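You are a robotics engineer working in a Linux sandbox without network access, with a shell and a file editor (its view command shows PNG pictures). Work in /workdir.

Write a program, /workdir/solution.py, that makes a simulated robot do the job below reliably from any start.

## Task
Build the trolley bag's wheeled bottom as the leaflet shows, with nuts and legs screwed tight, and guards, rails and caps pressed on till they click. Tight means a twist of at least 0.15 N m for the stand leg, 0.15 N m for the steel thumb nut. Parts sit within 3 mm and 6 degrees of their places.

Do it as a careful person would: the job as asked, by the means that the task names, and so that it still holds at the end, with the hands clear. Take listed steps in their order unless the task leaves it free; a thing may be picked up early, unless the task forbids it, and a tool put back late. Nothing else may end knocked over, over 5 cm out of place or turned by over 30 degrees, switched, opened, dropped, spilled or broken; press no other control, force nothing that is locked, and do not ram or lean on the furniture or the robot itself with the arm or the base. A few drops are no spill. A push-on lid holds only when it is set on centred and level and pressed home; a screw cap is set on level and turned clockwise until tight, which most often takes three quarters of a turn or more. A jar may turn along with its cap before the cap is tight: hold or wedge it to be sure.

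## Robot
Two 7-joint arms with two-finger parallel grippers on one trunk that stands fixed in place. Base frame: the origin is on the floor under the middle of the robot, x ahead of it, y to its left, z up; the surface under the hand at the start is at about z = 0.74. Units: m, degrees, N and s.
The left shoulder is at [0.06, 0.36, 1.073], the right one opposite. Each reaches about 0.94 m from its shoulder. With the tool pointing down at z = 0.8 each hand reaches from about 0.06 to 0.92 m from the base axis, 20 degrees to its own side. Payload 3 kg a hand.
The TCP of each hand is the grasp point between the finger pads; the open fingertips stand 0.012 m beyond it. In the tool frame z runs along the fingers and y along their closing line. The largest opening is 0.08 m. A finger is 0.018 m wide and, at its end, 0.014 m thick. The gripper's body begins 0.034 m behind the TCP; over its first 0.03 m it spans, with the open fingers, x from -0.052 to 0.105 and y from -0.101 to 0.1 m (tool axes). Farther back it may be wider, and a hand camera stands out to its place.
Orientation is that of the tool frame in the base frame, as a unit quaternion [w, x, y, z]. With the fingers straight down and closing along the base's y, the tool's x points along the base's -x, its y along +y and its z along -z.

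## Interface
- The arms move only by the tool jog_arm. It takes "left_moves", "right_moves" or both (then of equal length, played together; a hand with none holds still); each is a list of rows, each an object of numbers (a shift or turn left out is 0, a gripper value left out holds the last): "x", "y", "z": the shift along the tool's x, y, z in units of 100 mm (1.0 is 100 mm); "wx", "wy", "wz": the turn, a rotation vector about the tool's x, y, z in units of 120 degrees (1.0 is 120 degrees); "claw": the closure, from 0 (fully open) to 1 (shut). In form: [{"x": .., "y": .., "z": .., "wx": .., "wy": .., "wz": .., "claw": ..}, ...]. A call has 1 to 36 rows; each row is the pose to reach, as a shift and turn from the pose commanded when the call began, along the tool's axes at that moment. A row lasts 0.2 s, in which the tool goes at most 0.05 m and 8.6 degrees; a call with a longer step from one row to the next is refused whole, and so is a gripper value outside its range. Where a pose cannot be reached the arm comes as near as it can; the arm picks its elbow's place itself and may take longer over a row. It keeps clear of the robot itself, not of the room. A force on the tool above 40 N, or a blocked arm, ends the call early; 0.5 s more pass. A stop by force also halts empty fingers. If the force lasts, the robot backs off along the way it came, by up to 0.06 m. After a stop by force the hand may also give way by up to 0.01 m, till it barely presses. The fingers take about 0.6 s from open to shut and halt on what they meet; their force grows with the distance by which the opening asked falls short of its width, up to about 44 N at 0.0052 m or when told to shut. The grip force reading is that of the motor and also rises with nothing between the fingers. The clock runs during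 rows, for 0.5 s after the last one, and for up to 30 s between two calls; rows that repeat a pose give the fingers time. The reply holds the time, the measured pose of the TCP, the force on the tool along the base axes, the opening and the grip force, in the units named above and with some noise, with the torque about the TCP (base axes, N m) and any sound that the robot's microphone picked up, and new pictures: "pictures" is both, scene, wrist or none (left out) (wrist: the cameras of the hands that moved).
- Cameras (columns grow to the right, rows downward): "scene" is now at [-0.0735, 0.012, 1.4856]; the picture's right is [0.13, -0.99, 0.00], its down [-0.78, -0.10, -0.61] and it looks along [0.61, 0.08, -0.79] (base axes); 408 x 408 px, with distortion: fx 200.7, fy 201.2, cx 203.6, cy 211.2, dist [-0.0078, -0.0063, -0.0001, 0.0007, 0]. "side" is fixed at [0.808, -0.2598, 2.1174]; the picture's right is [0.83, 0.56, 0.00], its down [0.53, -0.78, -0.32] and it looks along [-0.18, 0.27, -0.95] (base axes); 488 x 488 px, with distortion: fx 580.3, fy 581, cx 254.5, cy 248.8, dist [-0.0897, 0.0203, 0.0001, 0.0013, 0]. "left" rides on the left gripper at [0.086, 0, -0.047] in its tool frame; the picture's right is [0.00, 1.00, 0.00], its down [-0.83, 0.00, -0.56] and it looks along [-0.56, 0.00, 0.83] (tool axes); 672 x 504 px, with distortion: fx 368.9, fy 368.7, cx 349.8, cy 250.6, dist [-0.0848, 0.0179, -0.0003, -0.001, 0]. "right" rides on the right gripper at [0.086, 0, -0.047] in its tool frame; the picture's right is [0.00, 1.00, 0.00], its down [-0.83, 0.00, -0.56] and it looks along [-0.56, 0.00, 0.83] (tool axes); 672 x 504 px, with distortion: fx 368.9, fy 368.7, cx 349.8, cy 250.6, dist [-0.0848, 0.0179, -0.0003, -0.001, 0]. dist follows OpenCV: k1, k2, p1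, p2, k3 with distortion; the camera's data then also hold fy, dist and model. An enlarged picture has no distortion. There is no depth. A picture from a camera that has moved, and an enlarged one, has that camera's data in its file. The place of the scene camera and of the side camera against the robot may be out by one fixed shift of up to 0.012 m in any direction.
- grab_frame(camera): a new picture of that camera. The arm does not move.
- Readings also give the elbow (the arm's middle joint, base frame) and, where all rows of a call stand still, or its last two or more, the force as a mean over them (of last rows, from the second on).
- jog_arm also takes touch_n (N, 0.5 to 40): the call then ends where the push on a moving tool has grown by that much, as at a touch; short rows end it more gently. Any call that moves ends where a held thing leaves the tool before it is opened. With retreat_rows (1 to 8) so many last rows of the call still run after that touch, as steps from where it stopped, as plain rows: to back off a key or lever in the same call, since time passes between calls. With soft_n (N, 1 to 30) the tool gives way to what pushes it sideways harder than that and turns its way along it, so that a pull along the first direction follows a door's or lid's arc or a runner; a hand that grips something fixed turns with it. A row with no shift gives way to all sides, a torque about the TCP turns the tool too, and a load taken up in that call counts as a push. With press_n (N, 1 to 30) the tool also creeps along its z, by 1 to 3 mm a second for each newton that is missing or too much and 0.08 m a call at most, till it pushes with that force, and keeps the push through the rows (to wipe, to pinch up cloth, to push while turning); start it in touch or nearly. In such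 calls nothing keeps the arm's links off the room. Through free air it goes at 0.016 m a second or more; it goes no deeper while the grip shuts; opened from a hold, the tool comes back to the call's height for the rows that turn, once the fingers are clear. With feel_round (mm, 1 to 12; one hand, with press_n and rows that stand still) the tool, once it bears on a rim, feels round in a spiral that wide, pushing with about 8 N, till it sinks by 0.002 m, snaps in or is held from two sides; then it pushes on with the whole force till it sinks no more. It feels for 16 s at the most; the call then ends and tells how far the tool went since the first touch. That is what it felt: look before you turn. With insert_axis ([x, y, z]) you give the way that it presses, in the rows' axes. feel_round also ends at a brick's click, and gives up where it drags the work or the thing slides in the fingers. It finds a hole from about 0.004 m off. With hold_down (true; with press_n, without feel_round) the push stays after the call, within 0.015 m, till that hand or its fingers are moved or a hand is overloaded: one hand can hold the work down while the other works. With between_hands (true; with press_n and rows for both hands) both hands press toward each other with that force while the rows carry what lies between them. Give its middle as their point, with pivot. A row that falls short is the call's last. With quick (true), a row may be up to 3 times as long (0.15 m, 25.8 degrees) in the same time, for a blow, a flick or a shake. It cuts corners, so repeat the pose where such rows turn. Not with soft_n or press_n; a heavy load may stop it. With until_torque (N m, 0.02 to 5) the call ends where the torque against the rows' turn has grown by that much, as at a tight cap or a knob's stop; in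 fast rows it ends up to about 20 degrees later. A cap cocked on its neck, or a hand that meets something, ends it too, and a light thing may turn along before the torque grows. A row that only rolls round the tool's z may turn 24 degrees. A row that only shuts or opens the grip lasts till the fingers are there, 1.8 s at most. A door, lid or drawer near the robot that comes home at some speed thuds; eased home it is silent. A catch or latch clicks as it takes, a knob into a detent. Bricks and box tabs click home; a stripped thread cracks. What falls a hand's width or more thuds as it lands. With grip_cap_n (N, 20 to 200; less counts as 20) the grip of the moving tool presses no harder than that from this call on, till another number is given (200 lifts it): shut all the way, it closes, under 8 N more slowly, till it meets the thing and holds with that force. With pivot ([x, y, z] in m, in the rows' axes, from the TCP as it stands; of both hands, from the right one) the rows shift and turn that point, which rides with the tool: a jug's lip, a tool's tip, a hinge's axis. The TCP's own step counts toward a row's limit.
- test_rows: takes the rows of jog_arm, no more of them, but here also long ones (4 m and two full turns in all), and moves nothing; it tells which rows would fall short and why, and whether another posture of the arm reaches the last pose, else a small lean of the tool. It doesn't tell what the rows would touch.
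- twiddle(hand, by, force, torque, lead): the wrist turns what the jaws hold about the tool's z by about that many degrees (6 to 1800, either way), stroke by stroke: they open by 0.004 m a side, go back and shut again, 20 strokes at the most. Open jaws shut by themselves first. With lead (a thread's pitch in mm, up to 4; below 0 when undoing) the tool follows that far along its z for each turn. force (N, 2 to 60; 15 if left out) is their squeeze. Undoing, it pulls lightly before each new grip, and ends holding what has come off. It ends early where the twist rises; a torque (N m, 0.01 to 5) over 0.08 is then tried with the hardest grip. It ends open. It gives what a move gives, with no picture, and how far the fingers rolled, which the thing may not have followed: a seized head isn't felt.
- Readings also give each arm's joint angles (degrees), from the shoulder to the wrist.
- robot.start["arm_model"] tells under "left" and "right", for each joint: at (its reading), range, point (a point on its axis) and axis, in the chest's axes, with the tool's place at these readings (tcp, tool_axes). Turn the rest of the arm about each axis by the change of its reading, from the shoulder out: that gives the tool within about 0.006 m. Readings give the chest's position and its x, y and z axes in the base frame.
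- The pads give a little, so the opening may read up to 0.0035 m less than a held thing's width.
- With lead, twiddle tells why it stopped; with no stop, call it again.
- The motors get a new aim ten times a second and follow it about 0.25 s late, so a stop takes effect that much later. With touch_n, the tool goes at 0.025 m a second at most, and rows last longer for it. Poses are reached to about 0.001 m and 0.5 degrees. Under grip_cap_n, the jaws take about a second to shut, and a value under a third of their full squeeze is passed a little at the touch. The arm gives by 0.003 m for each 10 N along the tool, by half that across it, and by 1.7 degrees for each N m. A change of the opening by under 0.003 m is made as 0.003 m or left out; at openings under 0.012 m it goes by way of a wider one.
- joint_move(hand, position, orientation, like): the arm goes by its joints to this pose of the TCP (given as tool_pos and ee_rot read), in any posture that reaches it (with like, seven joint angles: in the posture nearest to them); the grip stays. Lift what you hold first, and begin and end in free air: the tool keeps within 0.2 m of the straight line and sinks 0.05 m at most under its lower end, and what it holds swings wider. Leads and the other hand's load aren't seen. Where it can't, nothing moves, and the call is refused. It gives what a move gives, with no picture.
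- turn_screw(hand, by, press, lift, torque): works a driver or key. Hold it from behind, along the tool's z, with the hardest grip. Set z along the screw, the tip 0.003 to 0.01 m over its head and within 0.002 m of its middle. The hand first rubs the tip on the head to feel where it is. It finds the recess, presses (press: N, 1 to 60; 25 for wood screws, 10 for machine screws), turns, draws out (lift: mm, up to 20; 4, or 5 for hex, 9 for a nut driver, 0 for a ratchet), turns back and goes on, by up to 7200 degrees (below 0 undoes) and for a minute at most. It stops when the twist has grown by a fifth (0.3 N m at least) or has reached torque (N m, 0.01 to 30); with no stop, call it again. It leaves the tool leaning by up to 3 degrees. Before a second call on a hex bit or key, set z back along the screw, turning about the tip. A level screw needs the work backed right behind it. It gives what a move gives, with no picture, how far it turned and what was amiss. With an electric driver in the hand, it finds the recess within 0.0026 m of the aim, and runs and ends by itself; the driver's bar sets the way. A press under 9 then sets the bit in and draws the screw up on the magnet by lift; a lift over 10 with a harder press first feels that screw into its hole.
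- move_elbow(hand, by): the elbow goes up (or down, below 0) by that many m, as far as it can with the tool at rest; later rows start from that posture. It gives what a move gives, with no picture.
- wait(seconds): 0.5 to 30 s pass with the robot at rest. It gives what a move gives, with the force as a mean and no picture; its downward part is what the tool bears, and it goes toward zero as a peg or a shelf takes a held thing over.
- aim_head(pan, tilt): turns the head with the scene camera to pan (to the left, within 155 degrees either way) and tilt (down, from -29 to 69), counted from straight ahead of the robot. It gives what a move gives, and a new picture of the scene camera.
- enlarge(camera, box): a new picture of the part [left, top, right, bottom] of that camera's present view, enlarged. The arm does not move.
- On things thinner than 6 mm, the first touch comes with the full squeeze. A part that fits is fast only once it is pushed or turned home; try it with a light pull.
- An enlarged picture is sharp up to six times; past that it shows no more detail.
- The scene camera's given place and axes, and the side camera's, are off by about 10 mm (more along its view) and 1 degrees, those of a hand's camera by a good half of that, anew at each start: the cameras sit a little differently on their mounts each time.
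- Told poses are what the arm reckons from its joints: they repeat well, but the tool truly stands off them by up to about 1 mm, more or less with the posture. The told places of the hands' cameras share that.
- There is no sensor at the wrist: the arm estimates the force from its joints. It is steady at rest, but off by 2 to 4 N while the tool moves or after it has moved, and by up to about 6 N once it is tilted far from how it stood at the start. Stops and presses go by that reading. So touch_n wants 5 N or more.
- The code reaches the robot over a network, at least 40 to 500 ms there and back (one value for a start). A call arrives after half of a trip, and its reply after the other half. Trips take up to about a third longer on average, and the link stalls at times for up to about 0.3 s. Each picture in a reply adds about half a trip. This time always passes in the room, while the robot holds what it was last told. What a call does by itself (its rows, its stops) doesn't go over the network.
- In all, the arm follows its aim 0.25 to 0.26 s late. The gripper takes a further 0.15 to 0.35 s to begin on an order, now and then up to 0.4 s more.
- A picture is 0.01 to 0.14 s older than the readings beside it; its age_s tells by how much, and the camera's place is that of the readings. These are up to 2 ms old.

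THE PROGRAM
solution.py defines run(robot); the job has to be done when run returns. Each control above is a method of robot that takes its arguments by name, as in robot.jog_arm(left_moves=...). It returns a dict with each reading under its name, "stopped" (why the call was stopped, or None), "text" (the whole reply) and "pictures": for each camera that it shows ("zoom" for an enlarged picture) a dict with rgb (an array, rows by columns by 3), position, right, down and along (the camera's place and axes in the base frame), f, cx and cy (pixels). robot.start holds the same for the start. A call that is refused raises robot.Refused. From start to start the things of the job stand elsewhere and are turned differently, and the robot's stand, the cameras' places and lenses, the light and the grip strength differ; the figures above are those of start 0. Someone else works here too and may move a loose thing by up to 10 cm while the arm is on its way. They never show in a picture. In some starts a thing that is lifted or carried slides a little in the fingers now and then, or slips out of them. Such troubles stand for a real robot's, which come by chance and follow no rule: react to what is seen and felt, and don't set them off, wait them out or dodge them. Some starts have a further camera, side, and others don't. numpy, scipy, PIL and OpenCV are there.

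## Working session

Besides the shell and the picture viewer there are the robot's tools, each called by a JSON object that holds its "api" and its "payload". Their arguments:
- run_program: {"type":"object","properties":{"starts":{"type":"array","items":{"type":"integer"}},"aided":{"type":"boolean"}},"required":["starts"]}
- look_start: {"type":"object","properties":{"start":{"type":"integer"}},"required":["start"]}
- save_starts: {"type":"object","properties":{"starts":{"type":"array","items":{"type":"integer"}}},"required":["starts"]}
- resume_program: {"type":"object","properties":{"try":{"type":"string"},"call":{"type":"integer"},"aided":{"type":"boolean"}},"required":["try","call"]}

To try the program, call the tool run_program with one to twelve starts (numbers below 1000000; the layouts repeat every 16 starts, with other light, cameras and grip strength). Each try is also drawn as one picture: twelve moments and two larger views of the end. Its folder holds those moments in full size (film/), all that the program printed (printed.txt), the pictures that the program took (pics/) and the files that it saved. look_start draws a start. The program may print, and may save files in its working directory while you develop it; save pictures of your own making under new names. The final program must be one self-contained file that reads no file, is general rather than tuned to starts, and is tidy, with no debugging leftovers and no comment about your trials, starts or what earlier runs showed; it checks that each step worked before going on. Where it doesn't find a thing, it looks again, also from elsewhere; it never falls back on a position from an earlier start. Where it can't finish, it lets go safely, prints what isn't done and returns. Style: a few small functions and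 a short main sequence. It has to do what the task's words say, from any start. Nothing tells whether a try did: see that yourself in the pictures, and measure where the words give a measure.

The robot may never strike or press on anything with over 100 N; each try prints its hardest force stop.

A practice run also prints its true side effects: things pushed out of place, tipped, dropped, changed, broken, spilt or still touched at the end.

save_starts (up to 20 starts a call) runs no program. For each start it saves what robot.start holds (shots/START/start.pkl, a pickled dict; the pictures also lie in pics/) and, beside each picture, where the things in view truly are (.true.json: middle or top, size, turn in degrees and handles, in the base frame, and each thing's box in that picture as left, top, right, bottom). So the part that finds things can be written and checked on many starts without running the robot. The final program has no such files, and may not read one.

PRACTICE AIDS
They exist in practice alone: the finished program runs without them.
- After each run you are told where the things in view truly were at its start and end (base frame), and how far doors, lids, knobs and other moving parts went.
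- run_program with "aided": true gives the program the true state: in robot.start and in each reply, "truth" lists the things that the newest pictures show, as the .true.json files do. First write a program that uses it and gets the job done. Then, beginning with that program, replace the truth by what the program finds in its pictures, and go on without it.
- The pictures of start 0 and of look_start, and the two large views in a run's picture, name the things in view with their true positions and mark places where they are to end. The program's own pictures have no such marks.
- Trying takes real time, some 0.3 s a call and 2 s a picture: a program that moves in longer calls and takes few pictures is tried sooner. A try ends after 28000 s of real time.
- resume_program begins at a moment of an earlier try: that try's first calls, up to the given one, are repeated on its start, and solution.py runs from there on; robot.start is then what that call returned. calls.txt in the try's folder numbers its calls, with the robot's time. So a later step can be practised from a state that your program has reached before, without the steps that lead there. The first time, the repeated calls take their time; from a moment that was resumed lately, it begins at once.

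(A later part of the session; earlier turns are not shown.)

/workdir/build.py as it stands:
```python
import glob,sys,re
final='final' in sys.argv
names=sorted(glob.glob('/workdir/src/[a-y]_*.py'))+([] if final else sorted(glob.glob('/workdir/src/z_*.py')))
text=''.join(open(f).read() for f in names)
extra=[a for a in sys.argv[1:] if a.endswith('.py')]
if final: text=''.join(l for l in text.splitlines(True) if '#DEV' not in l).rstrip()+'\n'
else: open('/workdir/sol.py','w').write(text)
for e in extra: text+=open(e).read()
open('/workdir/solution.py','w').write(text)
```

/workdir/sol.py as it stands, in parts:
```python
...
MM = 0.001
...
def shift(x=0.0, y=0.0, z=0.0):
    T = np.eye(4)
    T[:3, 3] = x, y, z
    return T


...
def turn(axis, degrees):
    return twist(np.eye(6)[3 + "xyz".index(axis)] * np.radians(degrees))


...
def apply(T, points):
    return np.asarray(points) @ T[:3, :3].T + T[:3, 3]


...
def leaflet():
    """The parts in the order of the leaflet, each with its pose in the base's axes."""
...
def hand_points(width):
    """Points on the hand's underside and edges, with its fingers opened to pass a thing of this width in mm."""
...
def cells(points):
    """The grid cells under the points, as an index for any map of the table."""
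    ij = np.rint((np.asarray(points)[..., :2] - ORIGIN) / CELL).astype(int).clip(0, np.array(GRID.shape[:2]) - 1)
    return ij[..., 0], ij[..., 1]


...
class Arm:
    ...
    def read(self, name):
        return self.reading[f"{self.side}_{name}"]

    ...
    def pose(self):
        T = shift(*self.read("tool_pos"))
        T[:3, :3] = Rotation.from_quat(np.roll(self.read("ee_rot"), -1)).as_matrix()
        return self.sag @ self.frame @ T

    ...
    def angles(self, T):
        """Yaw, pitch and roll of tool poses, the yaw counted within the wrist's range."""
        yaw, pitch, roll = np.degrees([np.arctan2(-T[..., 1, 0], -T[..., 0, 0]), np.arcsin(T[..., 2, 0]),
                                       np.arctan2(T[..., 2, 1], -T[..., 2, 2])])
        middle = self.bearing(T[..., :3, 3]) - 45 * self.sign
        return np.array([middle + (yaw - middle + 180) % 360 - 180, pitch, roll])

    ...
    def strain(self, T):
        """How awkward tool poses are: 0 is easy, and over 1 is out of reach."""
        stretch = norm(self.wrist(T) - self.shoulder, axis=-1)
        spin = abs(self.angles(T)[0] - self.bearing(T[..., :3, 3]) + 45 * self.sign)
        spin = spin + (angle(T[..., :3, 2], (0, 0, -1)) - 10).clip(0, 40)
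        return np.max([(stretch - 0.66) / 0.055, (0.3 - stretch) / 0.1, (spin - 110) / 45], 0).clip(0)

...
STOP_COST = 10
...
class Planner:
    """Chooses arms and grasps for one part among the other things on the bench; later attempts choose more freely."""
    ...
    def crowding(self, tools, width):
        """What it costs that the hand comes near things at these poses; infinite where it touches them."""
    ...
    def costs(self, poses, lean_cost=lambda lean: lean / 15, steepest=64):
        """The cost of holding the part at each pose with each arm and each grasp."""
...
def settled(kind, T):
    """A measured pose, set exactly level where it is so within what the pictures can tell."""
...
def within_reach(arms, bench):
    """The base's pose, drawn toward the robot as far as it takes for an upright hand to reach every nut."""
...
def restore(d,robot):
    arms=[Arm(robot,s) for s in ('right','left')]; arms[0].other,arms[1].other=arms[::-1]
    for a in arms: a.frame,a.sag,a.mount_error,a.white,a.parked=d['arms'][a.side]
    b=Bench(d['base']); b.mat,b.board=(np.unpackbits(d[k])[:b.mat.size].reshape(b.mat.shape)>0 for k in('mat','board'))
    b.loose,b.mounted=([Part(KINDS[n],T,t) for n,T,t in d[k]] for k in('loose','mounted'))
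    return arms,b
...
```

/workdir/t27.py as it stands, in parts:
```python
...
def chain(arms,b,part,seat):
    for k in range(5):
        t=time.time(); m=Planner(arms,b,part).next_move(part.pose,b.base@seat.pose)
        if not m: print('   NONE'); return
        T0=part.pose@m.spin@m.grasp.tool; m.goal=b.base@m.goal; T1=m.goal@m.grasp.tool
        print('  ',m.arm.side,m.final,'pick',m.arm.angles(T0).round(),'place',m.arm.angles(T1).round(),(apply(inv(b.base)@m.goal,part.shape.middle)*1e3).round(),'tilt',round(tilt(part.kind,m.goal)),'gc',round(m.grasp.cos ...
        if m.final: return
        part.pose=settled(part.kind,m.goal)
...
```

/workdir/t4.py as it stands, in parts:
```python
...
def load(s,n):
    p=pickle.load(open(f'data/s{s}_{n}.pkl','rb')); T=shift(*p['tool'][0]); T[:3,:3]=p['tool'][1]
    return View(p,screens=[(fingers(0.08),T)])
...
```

View /workdir/v/a.png

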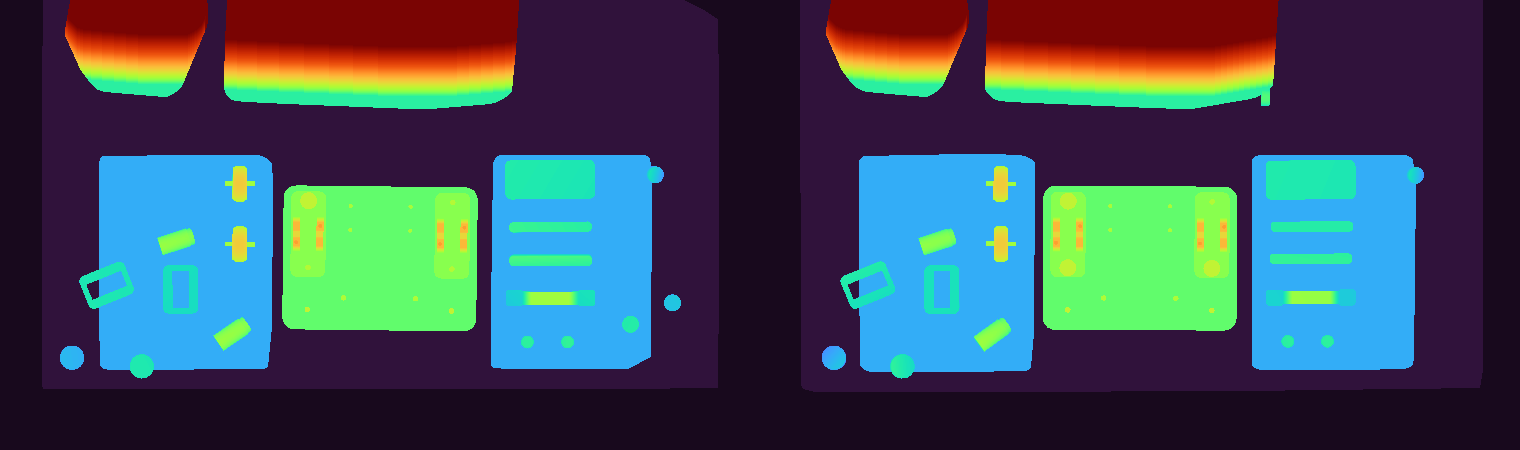

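```bash
cd /workdir && cat > t30.py <<'EOF'
from t27 import *
d=pickle.load(open(f'runs/018_start6/state_6.pkl','rb')); seat=leaflet()[6]
arms,b=restore(d,R); part=[p for p in b.loose if p.kind is seat.kind and p.trust>.5][0]
part.pose=settled(part.kind,part.pose); part.pose=shift(*(0.845,-0.135,0.758)-part.middle)@part.pose
P=Planner(arms,b,part); picks=P.costs(part.pose@P.spins).min(0)[0]
seatp=shift(z=.004)@b.base@seat.pose@P.spins; print(b.base[:3,3])
for g,c in zip(P.grasps,picks):
    if c<99:
        tools=seatp@g.tool
        print(round(c,1),round(g.cost,1),(g.tool[:3,3]*1e3).round(1),arms[0].angles(g.tool).round(),[a.strain(tools).round(2) for a in arms],P.crowding(tools,58))
        if abs(arms[0].angles(g.tool)[1])<15:
            for T in tools:
                p=apply(T,hand_points(58)); h=p[:,2]-P.margins[0][0][cells(p)]; print('      ',(hand_points(58)[h.argmin()]*1e3).round(),round(h.min()*1e3,1),(apply(inv(b.base),p[h.argmin()])*1e3).round())
EOF
python3 t30.py
```

```text
[0.7255396  0.12384477 0.7677    ]
5.1 7.2 [ 0.   0.4 10.6] [  0. -30.  -3.] [array([1.42, 3.74]), array([1.4 , 0.25])] [inf inf]
5.0 8.4 [-1.   0.5 12.4] [  0. -30.  -3.] [array([1.41, 3.75]), array([1.4 , 0.24])] [inf inf]
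4.7 7.2 [ 0.5  0.4 10.1] [  0. -20.  -3.] [array([1.63, 3.3 ]), array([1.18, 0.32])] [inf inf]
4.6 8.4 [-0.2  0.5 12. ] [  0. -20.  -3.] [array([1.62, 3.31]), array([1.18, 0.31])] [inf inf]
4.0 10.8 [48.  -0.3  7.5] [ 0. -0.  3.] [array([3.03, 1.74]), array([0.87, 0.54])] [inf inf]
       [  9. -46.  12.] -2.9 [108.  39.  -3.]
       [  9. -46.  12.] -2.9 [ 16. -39.  -3.]
3.9 12.0 [48.  -0.4  9.5] [ 0. -0.  3.] [array([3.02, 1.74]), array([0.87, 0.53])] [inf inf]
       [  9. -46.  12.] -0.9 [108.  39.  -1.]
       [  9. -46.  12.] -0.9 [ 16. -39.  -1.]
3.9 13.2 [48.  -0.5 11.5] [ 0. -0.  3.] [array([3.02, 1.73]), array([0.87, 0.53])] [0. 0.]
       [  9. -46.  12.] 1.1 [108.  39.   1.]
       [  9. -46.  12.] 1.1 [ 16. -39.   1.]
3.8 12.0 [47.6 -0.4  9.7] [ 0. 10.  3.] [array([3.42, 1.45]), array([0.88, 0.77])] [inf inf]
       [ -9. -46.  12.] -2.1 [108.  54.  -2.]
       [ -9. -46.  12.] -2.1 [ 16. -54.  -2.]
3.8 13.2 [48.  -0.5 11.6] [ 0. 10.  3.] [array([3.42, 1.44]), array([0.88, 0.77])] [inf inf]
       [ -9. -46.  12.] -0.1 [108.  54.  -0.]
       [ -9. -46.  12.] -0.1 [ 16. -54.  -0.]
5.4 4.8 [-47.8   0.   10.2] [  0. -30.   0.] [array([1.17, 4.13]), array([1.54, 0.  ])] [inf inf]
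5.4 6.0 [-48.8   0.   12. ] [  0. -30.   0.] [array([1.16, 4.14]), array([1.55, 0.  ])] [inf  5.]
5.4 7.2 [-49.8   0.   13.7] [  0. -30.   0.] [array([1.14, 4.15]), array([1.55, 0.  ])] [inf inf]
4.5 12.0 [-48.    0.4  10.6] [  0. -30.  -3.] [array([1.02, 4.3 ]), array([1.47, 0.12])] [inf inf]
4.5 13.2 [-49.    0.5  12.4] [  0. -30.  -3.] [array([1.01, 4.31]), array([1.47, 0.11])] [inf inf]
4.9 4.8 [-47.4   0.    9.7] [  0. -20.   0.] [array([1.36, 3.68]), array([1.25, 0.  ])] [inf inf]
4.9 6.0 [-48.1   0.   11.6] [  0. -20.   0.] [array([1.35, 3.68]), array([1.25, 0.  ])] [1.5 1.5]
4.8 7.2 [-48.7   0.   13.4] [  0. -20.   0.] [array([1.34, 3.69]), array([1.25, 0.  ])] [0. 0.]
3.9 12.0 [-47.5   0.4  10.1] [  0. -20.  -3.] [array([1.21, 3.84]), array([1.25, 0.15])] [inf inf]
3.9 13.2 [-48.2   0.5  12. ] [  0. -20.  -3.] [array([1.19, 3.85]), array([1.25, 0.15])] [inf inf]
3.6 12.0 [-47.6   0.4   9.7] [  0. -10.  -3.] [array([1.45, 3.42]), array([1.03, 0.24])] [inf inf]
       [ 9. 46. 12.] -2.1 [ 16. -54.  -2.]
       [ 9. 46. 12.] -2.1 [108.  54.  -2.]
3.6 13.2 [-48.    0.5  11.6] [  0. -10.  -3.] [array([1.44, 3.42]), array([1.03, 0.24])] [inf inf]
       [ 9. 46. 12.] -0.1 [ 16. -54.  -0.]
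       [ 9. 46. 12.] -0.1 [108.  54.  -0.]
3.8 10.8 [-48.    0.3   7.5] [ 0. -0. -3.] [array([1.74, 3.03]), array([1.03, 0.37])] [inf inf]
       [-9. 46. 12.] -2.9 [ 16. -39.  -3.]
       [-9. 46. 12.] -2.9 [108.  39.  -3.]
3.7 12.0 [-48.    0.4   9.5] [ 0. -0. -3.] [array([1.74, 3.02]), array([1.03, 0.37])] [inf inf]
       [-9. 46. 12.] -0.9 [ 16. -39.  -1.]
       [-9. 46. 12.] -0.9 [108.  39.  -1.]
3.7 13.2 [-48.    0.5  11.5] [ 0. -0. -3.] [array([1.73, 3.02]), array([1.03, 0.37])] [0. 0.]
       [-9. 46. 12.] 1.1 [ 16. -39.   1.]
       [-9. 46. 12.] 1.1 [108.  39.   1.]
```

```bash
cd /workdir && python3 - <<'EOF'
from t27 import *
for st,name,mid in ((6,'kick plate',(0.845,-0.135,0.758)),(6,'kick plate',(0.847,-0.133,0.7572))):
  for yaw in (0,-5):
    d=pickle.load(open(f'runs/018_start6/state_{st}.pkl','rb')); seat=leaflet()[int(st)]
    arms,b=restore(d,R); part=[p for p in b.loose if p.kind is seat.kind and p.trust>.5][0]
    b.base=within_reach(arms,b)@turn('z',yaw); print(b.base[:3,3])
    part.pose=settled(part.kind,part.pose); part.pose=shift(*mid-part.middle)@part.pose; print(name)
    chain(arms,b,part,seat)
EOF
```

```text
[0.6705396  0.12384477 0.7677    ]
kick plate
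      cost 28.9 direct 28.9 start 9.7 finish 0.6 2
   right True pick [ 90. -20.   0.] place [ 90. -20.   0.] [62.  0.  2.] tilt 0 gc 6.0 0 0.8s
[0.6705396  0.12384477 0.7677    ]
kick plate
      cost 28.4 direct 28.4 start 9.7 finish 0.6 2
   right True pick [ 90. -20.   0.] place [ 85. -20.   0.] [62.  0.  2.] tilt 0 gc 6.0 0 0.7s
[0.6705396  0.12384477 0.7677    ]
kick plate
      cost inf direct inf start 11.6 finish 0.6 2
   NONE
[0.6705396  0.12384477 0.7677    ]
kick plate
      cost inf direct inf start 11.6 finish 0.6 2
   NONE
```

```bash
cd /workdir && cat > ed.py <<'EOF'
def sub(f,a,b,n=1):
    f='/workdir/src/'+[x for x in ('a_geometry','b_parts','c_vision','d_motion','e_plan','f_job','z_dev') if x[0]==f][0]+'.py'
    s=open(f).read(); assert s.count(a)>=1,(f,a); assert n==0 or s.count(a)==1,('many',f,a); open(f,'w').write(s.replace(a,b))
EOF
python3 - <<'EOF'
from ed import sub
sub('e','''            places = np.split(self.costs(np.concatenate(stands)), np.cumsum([len(s) for s in stands])[:-1])
            rests = np.array([p.min(0) for p in places])
            for _ in range(3):
                stops = rests + STOP_COST + (rests + self.grasp_costs + onward).min((1, 2), keepdims=True)
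''','''            poses, ends, drop = np.concatenate(stands), np.cumsum([len(s) for s in stands])[:-1], self.kind.drop
            places = {z: np.split(self.costs(shift(z=z * MM) @ poses), ends) for z in {drop, 0}}
            setting, taking = (np.array([p.min(0) for p in places[z]]) for z in (drop, 0))
            for _ in range(3):
                stops = setting + STOP_COST + (taking + self.grasp_costs + onward).min((1, 2), keepdims=True)
''')
sub('e','stands[n][places[n][:, a, g].argmin()]','stands[n][places[drop][n][:, a, g].argmin()]')
sub('b','11.5, drop=4,','11.5, drop=6,')
sub('b','# how far above its seat it may be let go','# how far above its place it may be let go')
EOF
python3 build.py; python3 - <<'EOF'
from t27 import *
for st,name,mid in ((6,'kick plate',(0.845,-0.135,0.758)),(6,'kick plate',(0.847,-0.133,0.7572)),(6,'kick plate',(0.849,-0.131,0.7565))):
  for yaw in (0,-5):
    d=pickle.load(open(f'runs/018_start6/state_{st}.pkl','rb')); seat=leaflet()[int(st)]
    arms,b=restore(d,R); part=[p for p in b.loose if p.kind is seat.kind and p.trust>.5][0]
    b.base=within_reach(arms,b)@turn('z',yaw); print(b.base[:3,3])
    part.pose=settled(part.kind,part.pose); part.pose=shift(*mid-part.middle)@part.pose; print(name)
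    chain(arms,b,part,seat)
EOF
```

```text
[0.6705396  0.12384477 0.7677    ]
kick plate
      cost 23.8 direct 23.8 start 9.7 finish 0.6 2
   right True pick [ 90. -20.   0.] place [ 90. -20.   0.] [62.  0.  2.] tilt 0 gc 4.8 0 0.9s
[0.6705396  0.12384477 0.7677    ]
kick plate
      cost 24.8 direct 24.8 start 9.7 finish 0.6 2
   right True pick [ 90. -20.   0.] place [ 85. -20.   0.] [62.  0.  2.] tilt 0 gc 4.8 0 0.9s
[0.6705396  0.12384477 0.7677    ]
kick plate
      cost 32.9 direct 46.6 start 11.6 finish 0.6 2
   right False pick [ 90. -20.  -3.] place [ -0. -20.  -3.] [-6.  0.  2.] tilt 0 gc 8.4 0 0.9s
      cost 8.0 direct 8.0 start 2.6 finish 0.6 0
   left True pick [-0. -0.  0.] place [-90.  -0.   0.] [62.  0.  2.] tilt 0 gc 2.4 0 0.5s
[0.6705396  0.12384477 0.7677    ]
kick plate
      cost 33.0 direct 46.1 start 11.6 finish 0.6 2
   right False pick [ 90. -20.  -3.] place [ -5. -20.  -3.] [-6.  0.  2.] tilt 0 gc 8.4 0 0.9s
      cost 8.0 direct 8.0 start 2.5 finish 0.6 0
   left True pick [-5. -0.  0.] place [-95.  -0.   0.] [62.  0.  2.] tilt 0 gc 2.4 0 0.5s
[0.6705396  0.12384477 0.7677    ]
kick plate
      cost 34.2 direct 46.9 start 13.9 finish 0.6 2
   right False pick [ 90. -30.  -3.] place [ -0. -30.  -3.] [-6.  0.  2.] tilt 0 gc 8.4 0 0.9s
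      cost 8.0 direct 8.0 start 2.6 finish 0.6 0
   left True pick [-0. -0.  0.] place [-90.  -0.   0.] [62.  0.  2.] tilt 0 gc 2.4 0 0.5s
[0.6705396  0.12384477 0.7677    ]
kick plate
      cost 34.2 direct 46.4 start 13.9 finish 0.6 2
   right False pick [ 90. -30.  -3.] place [ -5. -30.  -3.] [-6.  0.  2.] tilt 0 gc 8.4 0 0.9s
      cost 8.0 direct 8.0 start 2.5 finish 0.6 0
   left True pick [-5. -0.  0.] place [-95.  -0.   0.] [62.  0.  2.] tilt 0 gc 2.4 0 0.5s
```

```bash
cd /workdir && python3 build.py
```

```text
(no output)
```

{"api": "run_program", "payload": {"starts": [0,6,8,13]}}

```text
start 0: the program ran to its end; ended at 2172 s after 1510 calls; force stops 0; side effects: none; picture: runs/021_start0/film.png
truly, at the start (base frame, m): wheel cradle middle [0.665, 0.508, 0.772], turned -90.0 degrees; trolley wheel middle [0.69, 0.332, 0.776], turned 11.0 degrees; red leg collar middle [0.439, 0.572, 0.744], turned -5.0 degrees; wheel cradle middle [0.665, 0.42, 0.772], turned -90.0 degrees; trolley wheel middle [0.6, 0.332, 0.776], turned 11.0 degrees; red leg collar middle [0.415, 0.386, 0.752], turned -107.0 degrees; kick plate middle [0.695, -0.135, 0.758], turned -90.0 degrees; teal grab handle middle [0.519, -0.135, 0.762], turned -90.0 degrees; steel thumb nut middle [0.712, -0.265, 0.754], turned -11.0 degrees; steel thumb nut middle [0.426, -0.203, 0.754], turned -157.0 degrees; steel thumb nut middle [0.508, -0.315, 0.746], turned -44.0 degrees; steel thumb nut middle [0.424, -0.248, 0.754], turned -40.0 degrees; red wheel guard middle [0.532, 0.508, 0.752], turned -90.0 degrees; red wheel guard middle [0.532, 0.42, 0.752], turned -90.0 degrees; stand leg middle [0.521, 0.306, 0.762], turned -109.0 degrees; stand leg middle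 [0.447, 0.332, 0.774], turned 90.0 degrees
truly, at the end (base frame, m): wheel cradle middle [0.636, 0.23, 0.792], turned -97.0 degrees; trolley wheel middle [0.61, 0.017, 0.802], turned -7.0 degrees; red leg collar middle [0.523, 0.244, 0.772], turned -119.0 degrees; wheel cradle middle [0.611, 0.016, 0.792], turned -97.0 degrees; trolley wheel middle [0.636, 0.231, 0.802], turned -7.0 degrees; red leg collar middle [0.498, 0.03, 0.772], turned -128.0 degrees; kick plate middle [0.648, 0.121, 0.77], turned -97.0 degrees; teal grab handle middle [0.528, 0.135, 0.782], turned -97.0 degrees; steel thumb nut middle [0.586, 0.237, 0.779], turned -8.0 degrees; steel thumb nut middle [0.685, 0.225, 0.779], turned -106.0 degrees; steel thumb nut middle [0.561, 0.022, 0.779], turned -109.0 degrees; steel thumb nut middle [0.66, 0.01, 0.779], turned 24.0 degrees; red wheel guard middle [0.611, 0.016, 0.814], turned -97.0 degrees; red wheel guard middle [0.636, 0.23, 0.814], turned -96.0 degrees; stand leg middle [0.523, 0.244, 0.803], turned -64.0 degrees; stand leg middle [0.498, 0.029, 0.803], turned 90.0 degrees

start 6: the program ran to its end; ended at 2434 s after 1297 calls; force stops 0; side effects: none; picture: runs/021_start6/film.png
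truly, at the start (base frame, m): wheel cradle middle [0.815, 0.508, 0.772], turned -90.0 degrees; trolley wheel middle [0.84, 0.332, 0.776], turned 2.0 degrees; red leg collar middle [0.567, 0.479, 0.752], turned 1.0 degrees; wheel cradle middle [0.885, 0.436, 0.772], turned -97.0 degrees; trolley wheel middle [0.75, 0.332, 0.776], turned 3.0 degrees; red leg collar middle [0.581, 0.583, 0.744], turned -133.0 degrees; kick plate middle [0.845, -0.135, 0.758], turned -90.0 degrees; teal grab handle middle [0.669, -0.135, 0.762], turned -90.0 degrees; steel thumb nut middle [0.85, -0.291, 0.752], turned -178.0 degrees; steel thumb nut middle [0.661, -0.318, 0.746], turned 97.0 degrees; steel thumb nut middle [0.572, -0.268, 0.754], turned 28.0 degrees; steel thumb nut middle [0.629, -0.255, 0.754], turned 90.0 degrees; red wheel guard middle [0.689, 0.531, 0.752], turned 22.0 degrees; red wheel guard middle [0.682, 0.42, 0.752], turned -90.0 degrees; stand leg middle [0.757, 0.427, 0.762], turned -72.0 degrees; stand leg middle [0.616, 0.342, 0.762], turned -55.0 degrees
truly, at the end (base frame, m): wheel cradle middle [0.703, 0.012, 0.792], turned -93.0 degrees; trolley wheel middle [0.84, 0.332, 0.776], turned 5.0 degrees; red leg collar middle [0.59, 0.019, 0.772], turned -46.0 degrees; wheel cradle middle [0.715, 0.227, 0.792], turned -93.0 degrees; trolley wheel middle [0.75, 0.332, 0.776], turned 5.0 degrees; red leg collar middle [0.603, 0.236, 0.772], turned 155.0 degrees; kick plate middle [0.821, -0.075, 0.753], turned -93.0 degrees; teal grab handle middle [0.614, 0.126, 0.782], turned -94.0 degrees; steel thumb nut middle [0.653, 0.015, 0.779], turned -176.0 degrees; steel thumb nut middle [0.666, 0.231, 0.779], turned -126.0 degrees; steel thumb nut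 middle [0.766, 0.225, 0.779], turned 91.0 degrees; steel thumb nut middle [0.753, 0.009, 0.779], turned 95.0 degrees; red wheel guard middle [0.689, 0.531, 0.752], turned 22.0 degrees; red wheel guard middle [0.682, 0.42, 0.752], turned -90.0 degrees; stand leg middle [0.664, 0.073, 0.794], turned -99.0 degrees; stand leg middle [0.615, 0.341, 0.762], turned -125.0 degrees
Trying again: the right arm was stopped on its way.
Trying again: there is no way to bring the kick plate to its place.
Trying again: there is no way to bring the kick plate to its place.
Trying again: there is no way to bring the kick plate to its place.
Trying again: there is no way to bring the rail to its place.
Trying again: there is no way to bring the rail to its place.
Trying again: there is no way to bring the rail to its place.
Trying again: there is no way to bring the rail to its place.
Trying again: the fingers have missed the part.
Trying again: the leg is not where it was seen.
Trying again: the leg is not on its thread.
Stopped, as row 1 steps farther than a row can; nothing moved. Not done: leg, leg, wheel, wheel, guard, guard.

start 8: the program ran to its end; ended at 2621 s after 1539 calls; force stops 0; side effects: none; picture: runs/021_start8/film.png
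truly, at the start (base frame, m): wheel cradle middle [0.753, 0.502, 0.772], turned 136.0 degrees; trolley wheel middle [0.74, 0.282, 0.776], turned 7.0 degrees; red leg collar middle [0.509, 0.363, 0.752], turned -105.0 degrees; wheel cradle middle [0.715, 0.37, 0.772], turned -90.0 degrees; trolley wheel middle [0.65, 0.282, 0.776], turned 7.0 degrees; red leg collar middle [0.52, 0.533, 0.744], turned -147.0 degrees; kick plate middle [0.745, -0.185, 0.758], turned -90.0 degrees; teal grab handle middle [0.569, -0.185, 0.762], turned -90.0 degrees; steel thumb nut middle [0.719, -0.359, 0.746], turned -140.0 degrees; steel thumb nut middle [0.475, -0.279, 0.754], turned -117.0 degrees; steel thumb nut middle [0.651, -0.36, 0.746], turned 16.0 degrees; steel thumb nut middle [0.729, -0.296, 0.754], turned 94.0 degrees; red wheel guard middle [0.582, 0.458, 0.752], turned -90.0 degrees; red wheel guard middle [0.582, 0.37, 0.752], turned -90.0 degrees; stand leg middle [0.553, 0.307, 0.762], turned -59.0 degrees; stand leg middle [0.485, 0.292, 0.762], turned -70.0 degrees
truly, at the end (base frame, m): wheel cradle middle [0.665, -0.038, 0.792], turned 89.0 degrees; trolley wheel middle [0.665, -0.037, 0.802], turned -1.0 degrees; red leg collar middle [0.552, -0.036, 0.772], turned -154.0 degrees; wheel cradle middle [0.667, 0.179, 0.792], turned -91.0 degrees; trolley wheel middle [0.668, 0.178, 0.802], turned 179.0 degrees; red leg collar middle [0.555, 0.179, 0.772], turned 150.0 degrees; kick plate middle [0.692, 0.07, 0.77], turned -91.0 degrees; teal grab handle middle [0.571, 0.072, 0.782], turned -91.0 degrees; steel thumb nut middle [0.715, -0.038, 0.779], turned 154.0 degrees; steel thumb nut middle [0.717, 0.178, 0.779], turned -53.0 degrees; steel thumb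 nut middle [0.617, 0.179, 0.779], turned -75.0 degrees; steel thumb nut middle [0.615, -0.037, 0.779], turned 84.0 degrees; red wheel guard middle [0.665, -0.038, 0.814], turned -91.0 degrees; red wheel guard middle [0.667, 0.179, 0.814], turned -91.0 degrees; stand leg middle [0.554, 0.179, 0.803], turned -149.0 degrees; stand leg middle [0.552, -0.037, 0.803], turned 176.0 degrees
Trying again: the rail has slipped in the fingers.
Trying again: there is no way to bring the rail to its place.
Trying again: the rail is not where it was seen.
Trying again: the rail is not where it was seen.

start 13: the program ran to its end; ended at 2953 s after 1515 calls; force stops 0; side effects: none; picture: runs/021_start13/film.png
truly, at the start (base frame, m): wheel cradle middle [0.715, 0.358, 0.772], turned -90.0 degrees; trolley wheel middle [0.74, 0.182, 0.776], turned 9.0 degrees; red leg collar middle [0.508, 0.318, 0.752], turned -5.0 degrees; wheel cradle middle [0.715, 0.27, 0.772], turned -90.0 degrees; trolley wheel middle [0.65, 0.182, 0.776], turned 8.0 degrees; red leg collar middle [0.478, 0.21, 0.752], turned 119.0 degrees; kick plate middle [0.745, -0.285, 0.758], turned -90.0 degrees; teal grab handle middle [0.569, -0.285, 0.762], turned -90.0 degrees; steel thumb nut middle [0.685, -0.4, 0.754], turned -113.0 degrees; steel thumb nut middle [0.757, -0.408, 0.754], turned 169.0 degrees; steel thumb nut middle [0.469, -0.367, 0.754], turned 168.0 degrees; steel thumb nut middle [0.689, -0.449, 0.746], turned -145.0 degrees; red wheel guard middle [0.582, 0.358, 0.752], turned -90.0 degrees; red wheel guard middle [0.582, 0.27, 0.752], turned -90.0 degrees; stand leg middle [0.589, 0.198, 0.762], turned -73.0 degrees; stand leg middle [0.534, 0.204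, 0.762], turned 112.0 degrees
truly, at the end (base frame, m): wheel cradle middle [0.684, -0.128, 0.792], turned -90.0 degrees; trolley wheel middle [0.684, -0.128, 0.802], turned -180.0 degrees; red leg collar middle [0.571, 0.088, 0.772], turned -26.0 degrees; wheel cradle middle [0.683, 0.088, 0.792], turned -90.0 degrees; trolley wheel middle [0.683, 0.086, 0.802], turned 180.0 degrees; red leg collar middle [0.572, -0.129, 0.772], turned 99.0 degrees; kick plate middle [0.71, -0.021, 0.77], turned -90.0 degrees; teal grab handle middle [0.589, -0.021, 0.782], turned -90.0 degrees; steel thumb nut middle [0.734, -0.128, 0.779], turned -95.0 degrees; steel thumb nut middle [0.634, -0.128, 0.779], turned 166.0 degrees; steel thumb nut middle [0.734, 0.088, 0.779], turned -173.0 degrees; steel thumb nut middle [0.634, 0.088, 0.779], turned 126.0 degrees; red wheel guard middle [0.684, -0.128, 0.814], turned -90.0 degrees; red wheel guard middle [0.683, 0.088, 0.814], turned -90.0 degrees; stand leg middle [0.571, -0.128, 0.803], turned -98.0 degrees; stand leg middle [0.571, 0.088, 0.803], turned -173.0 degrees
Trying again: the wheel does not go down to its place.
Trying again: the wheel does not go down to its place.
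```

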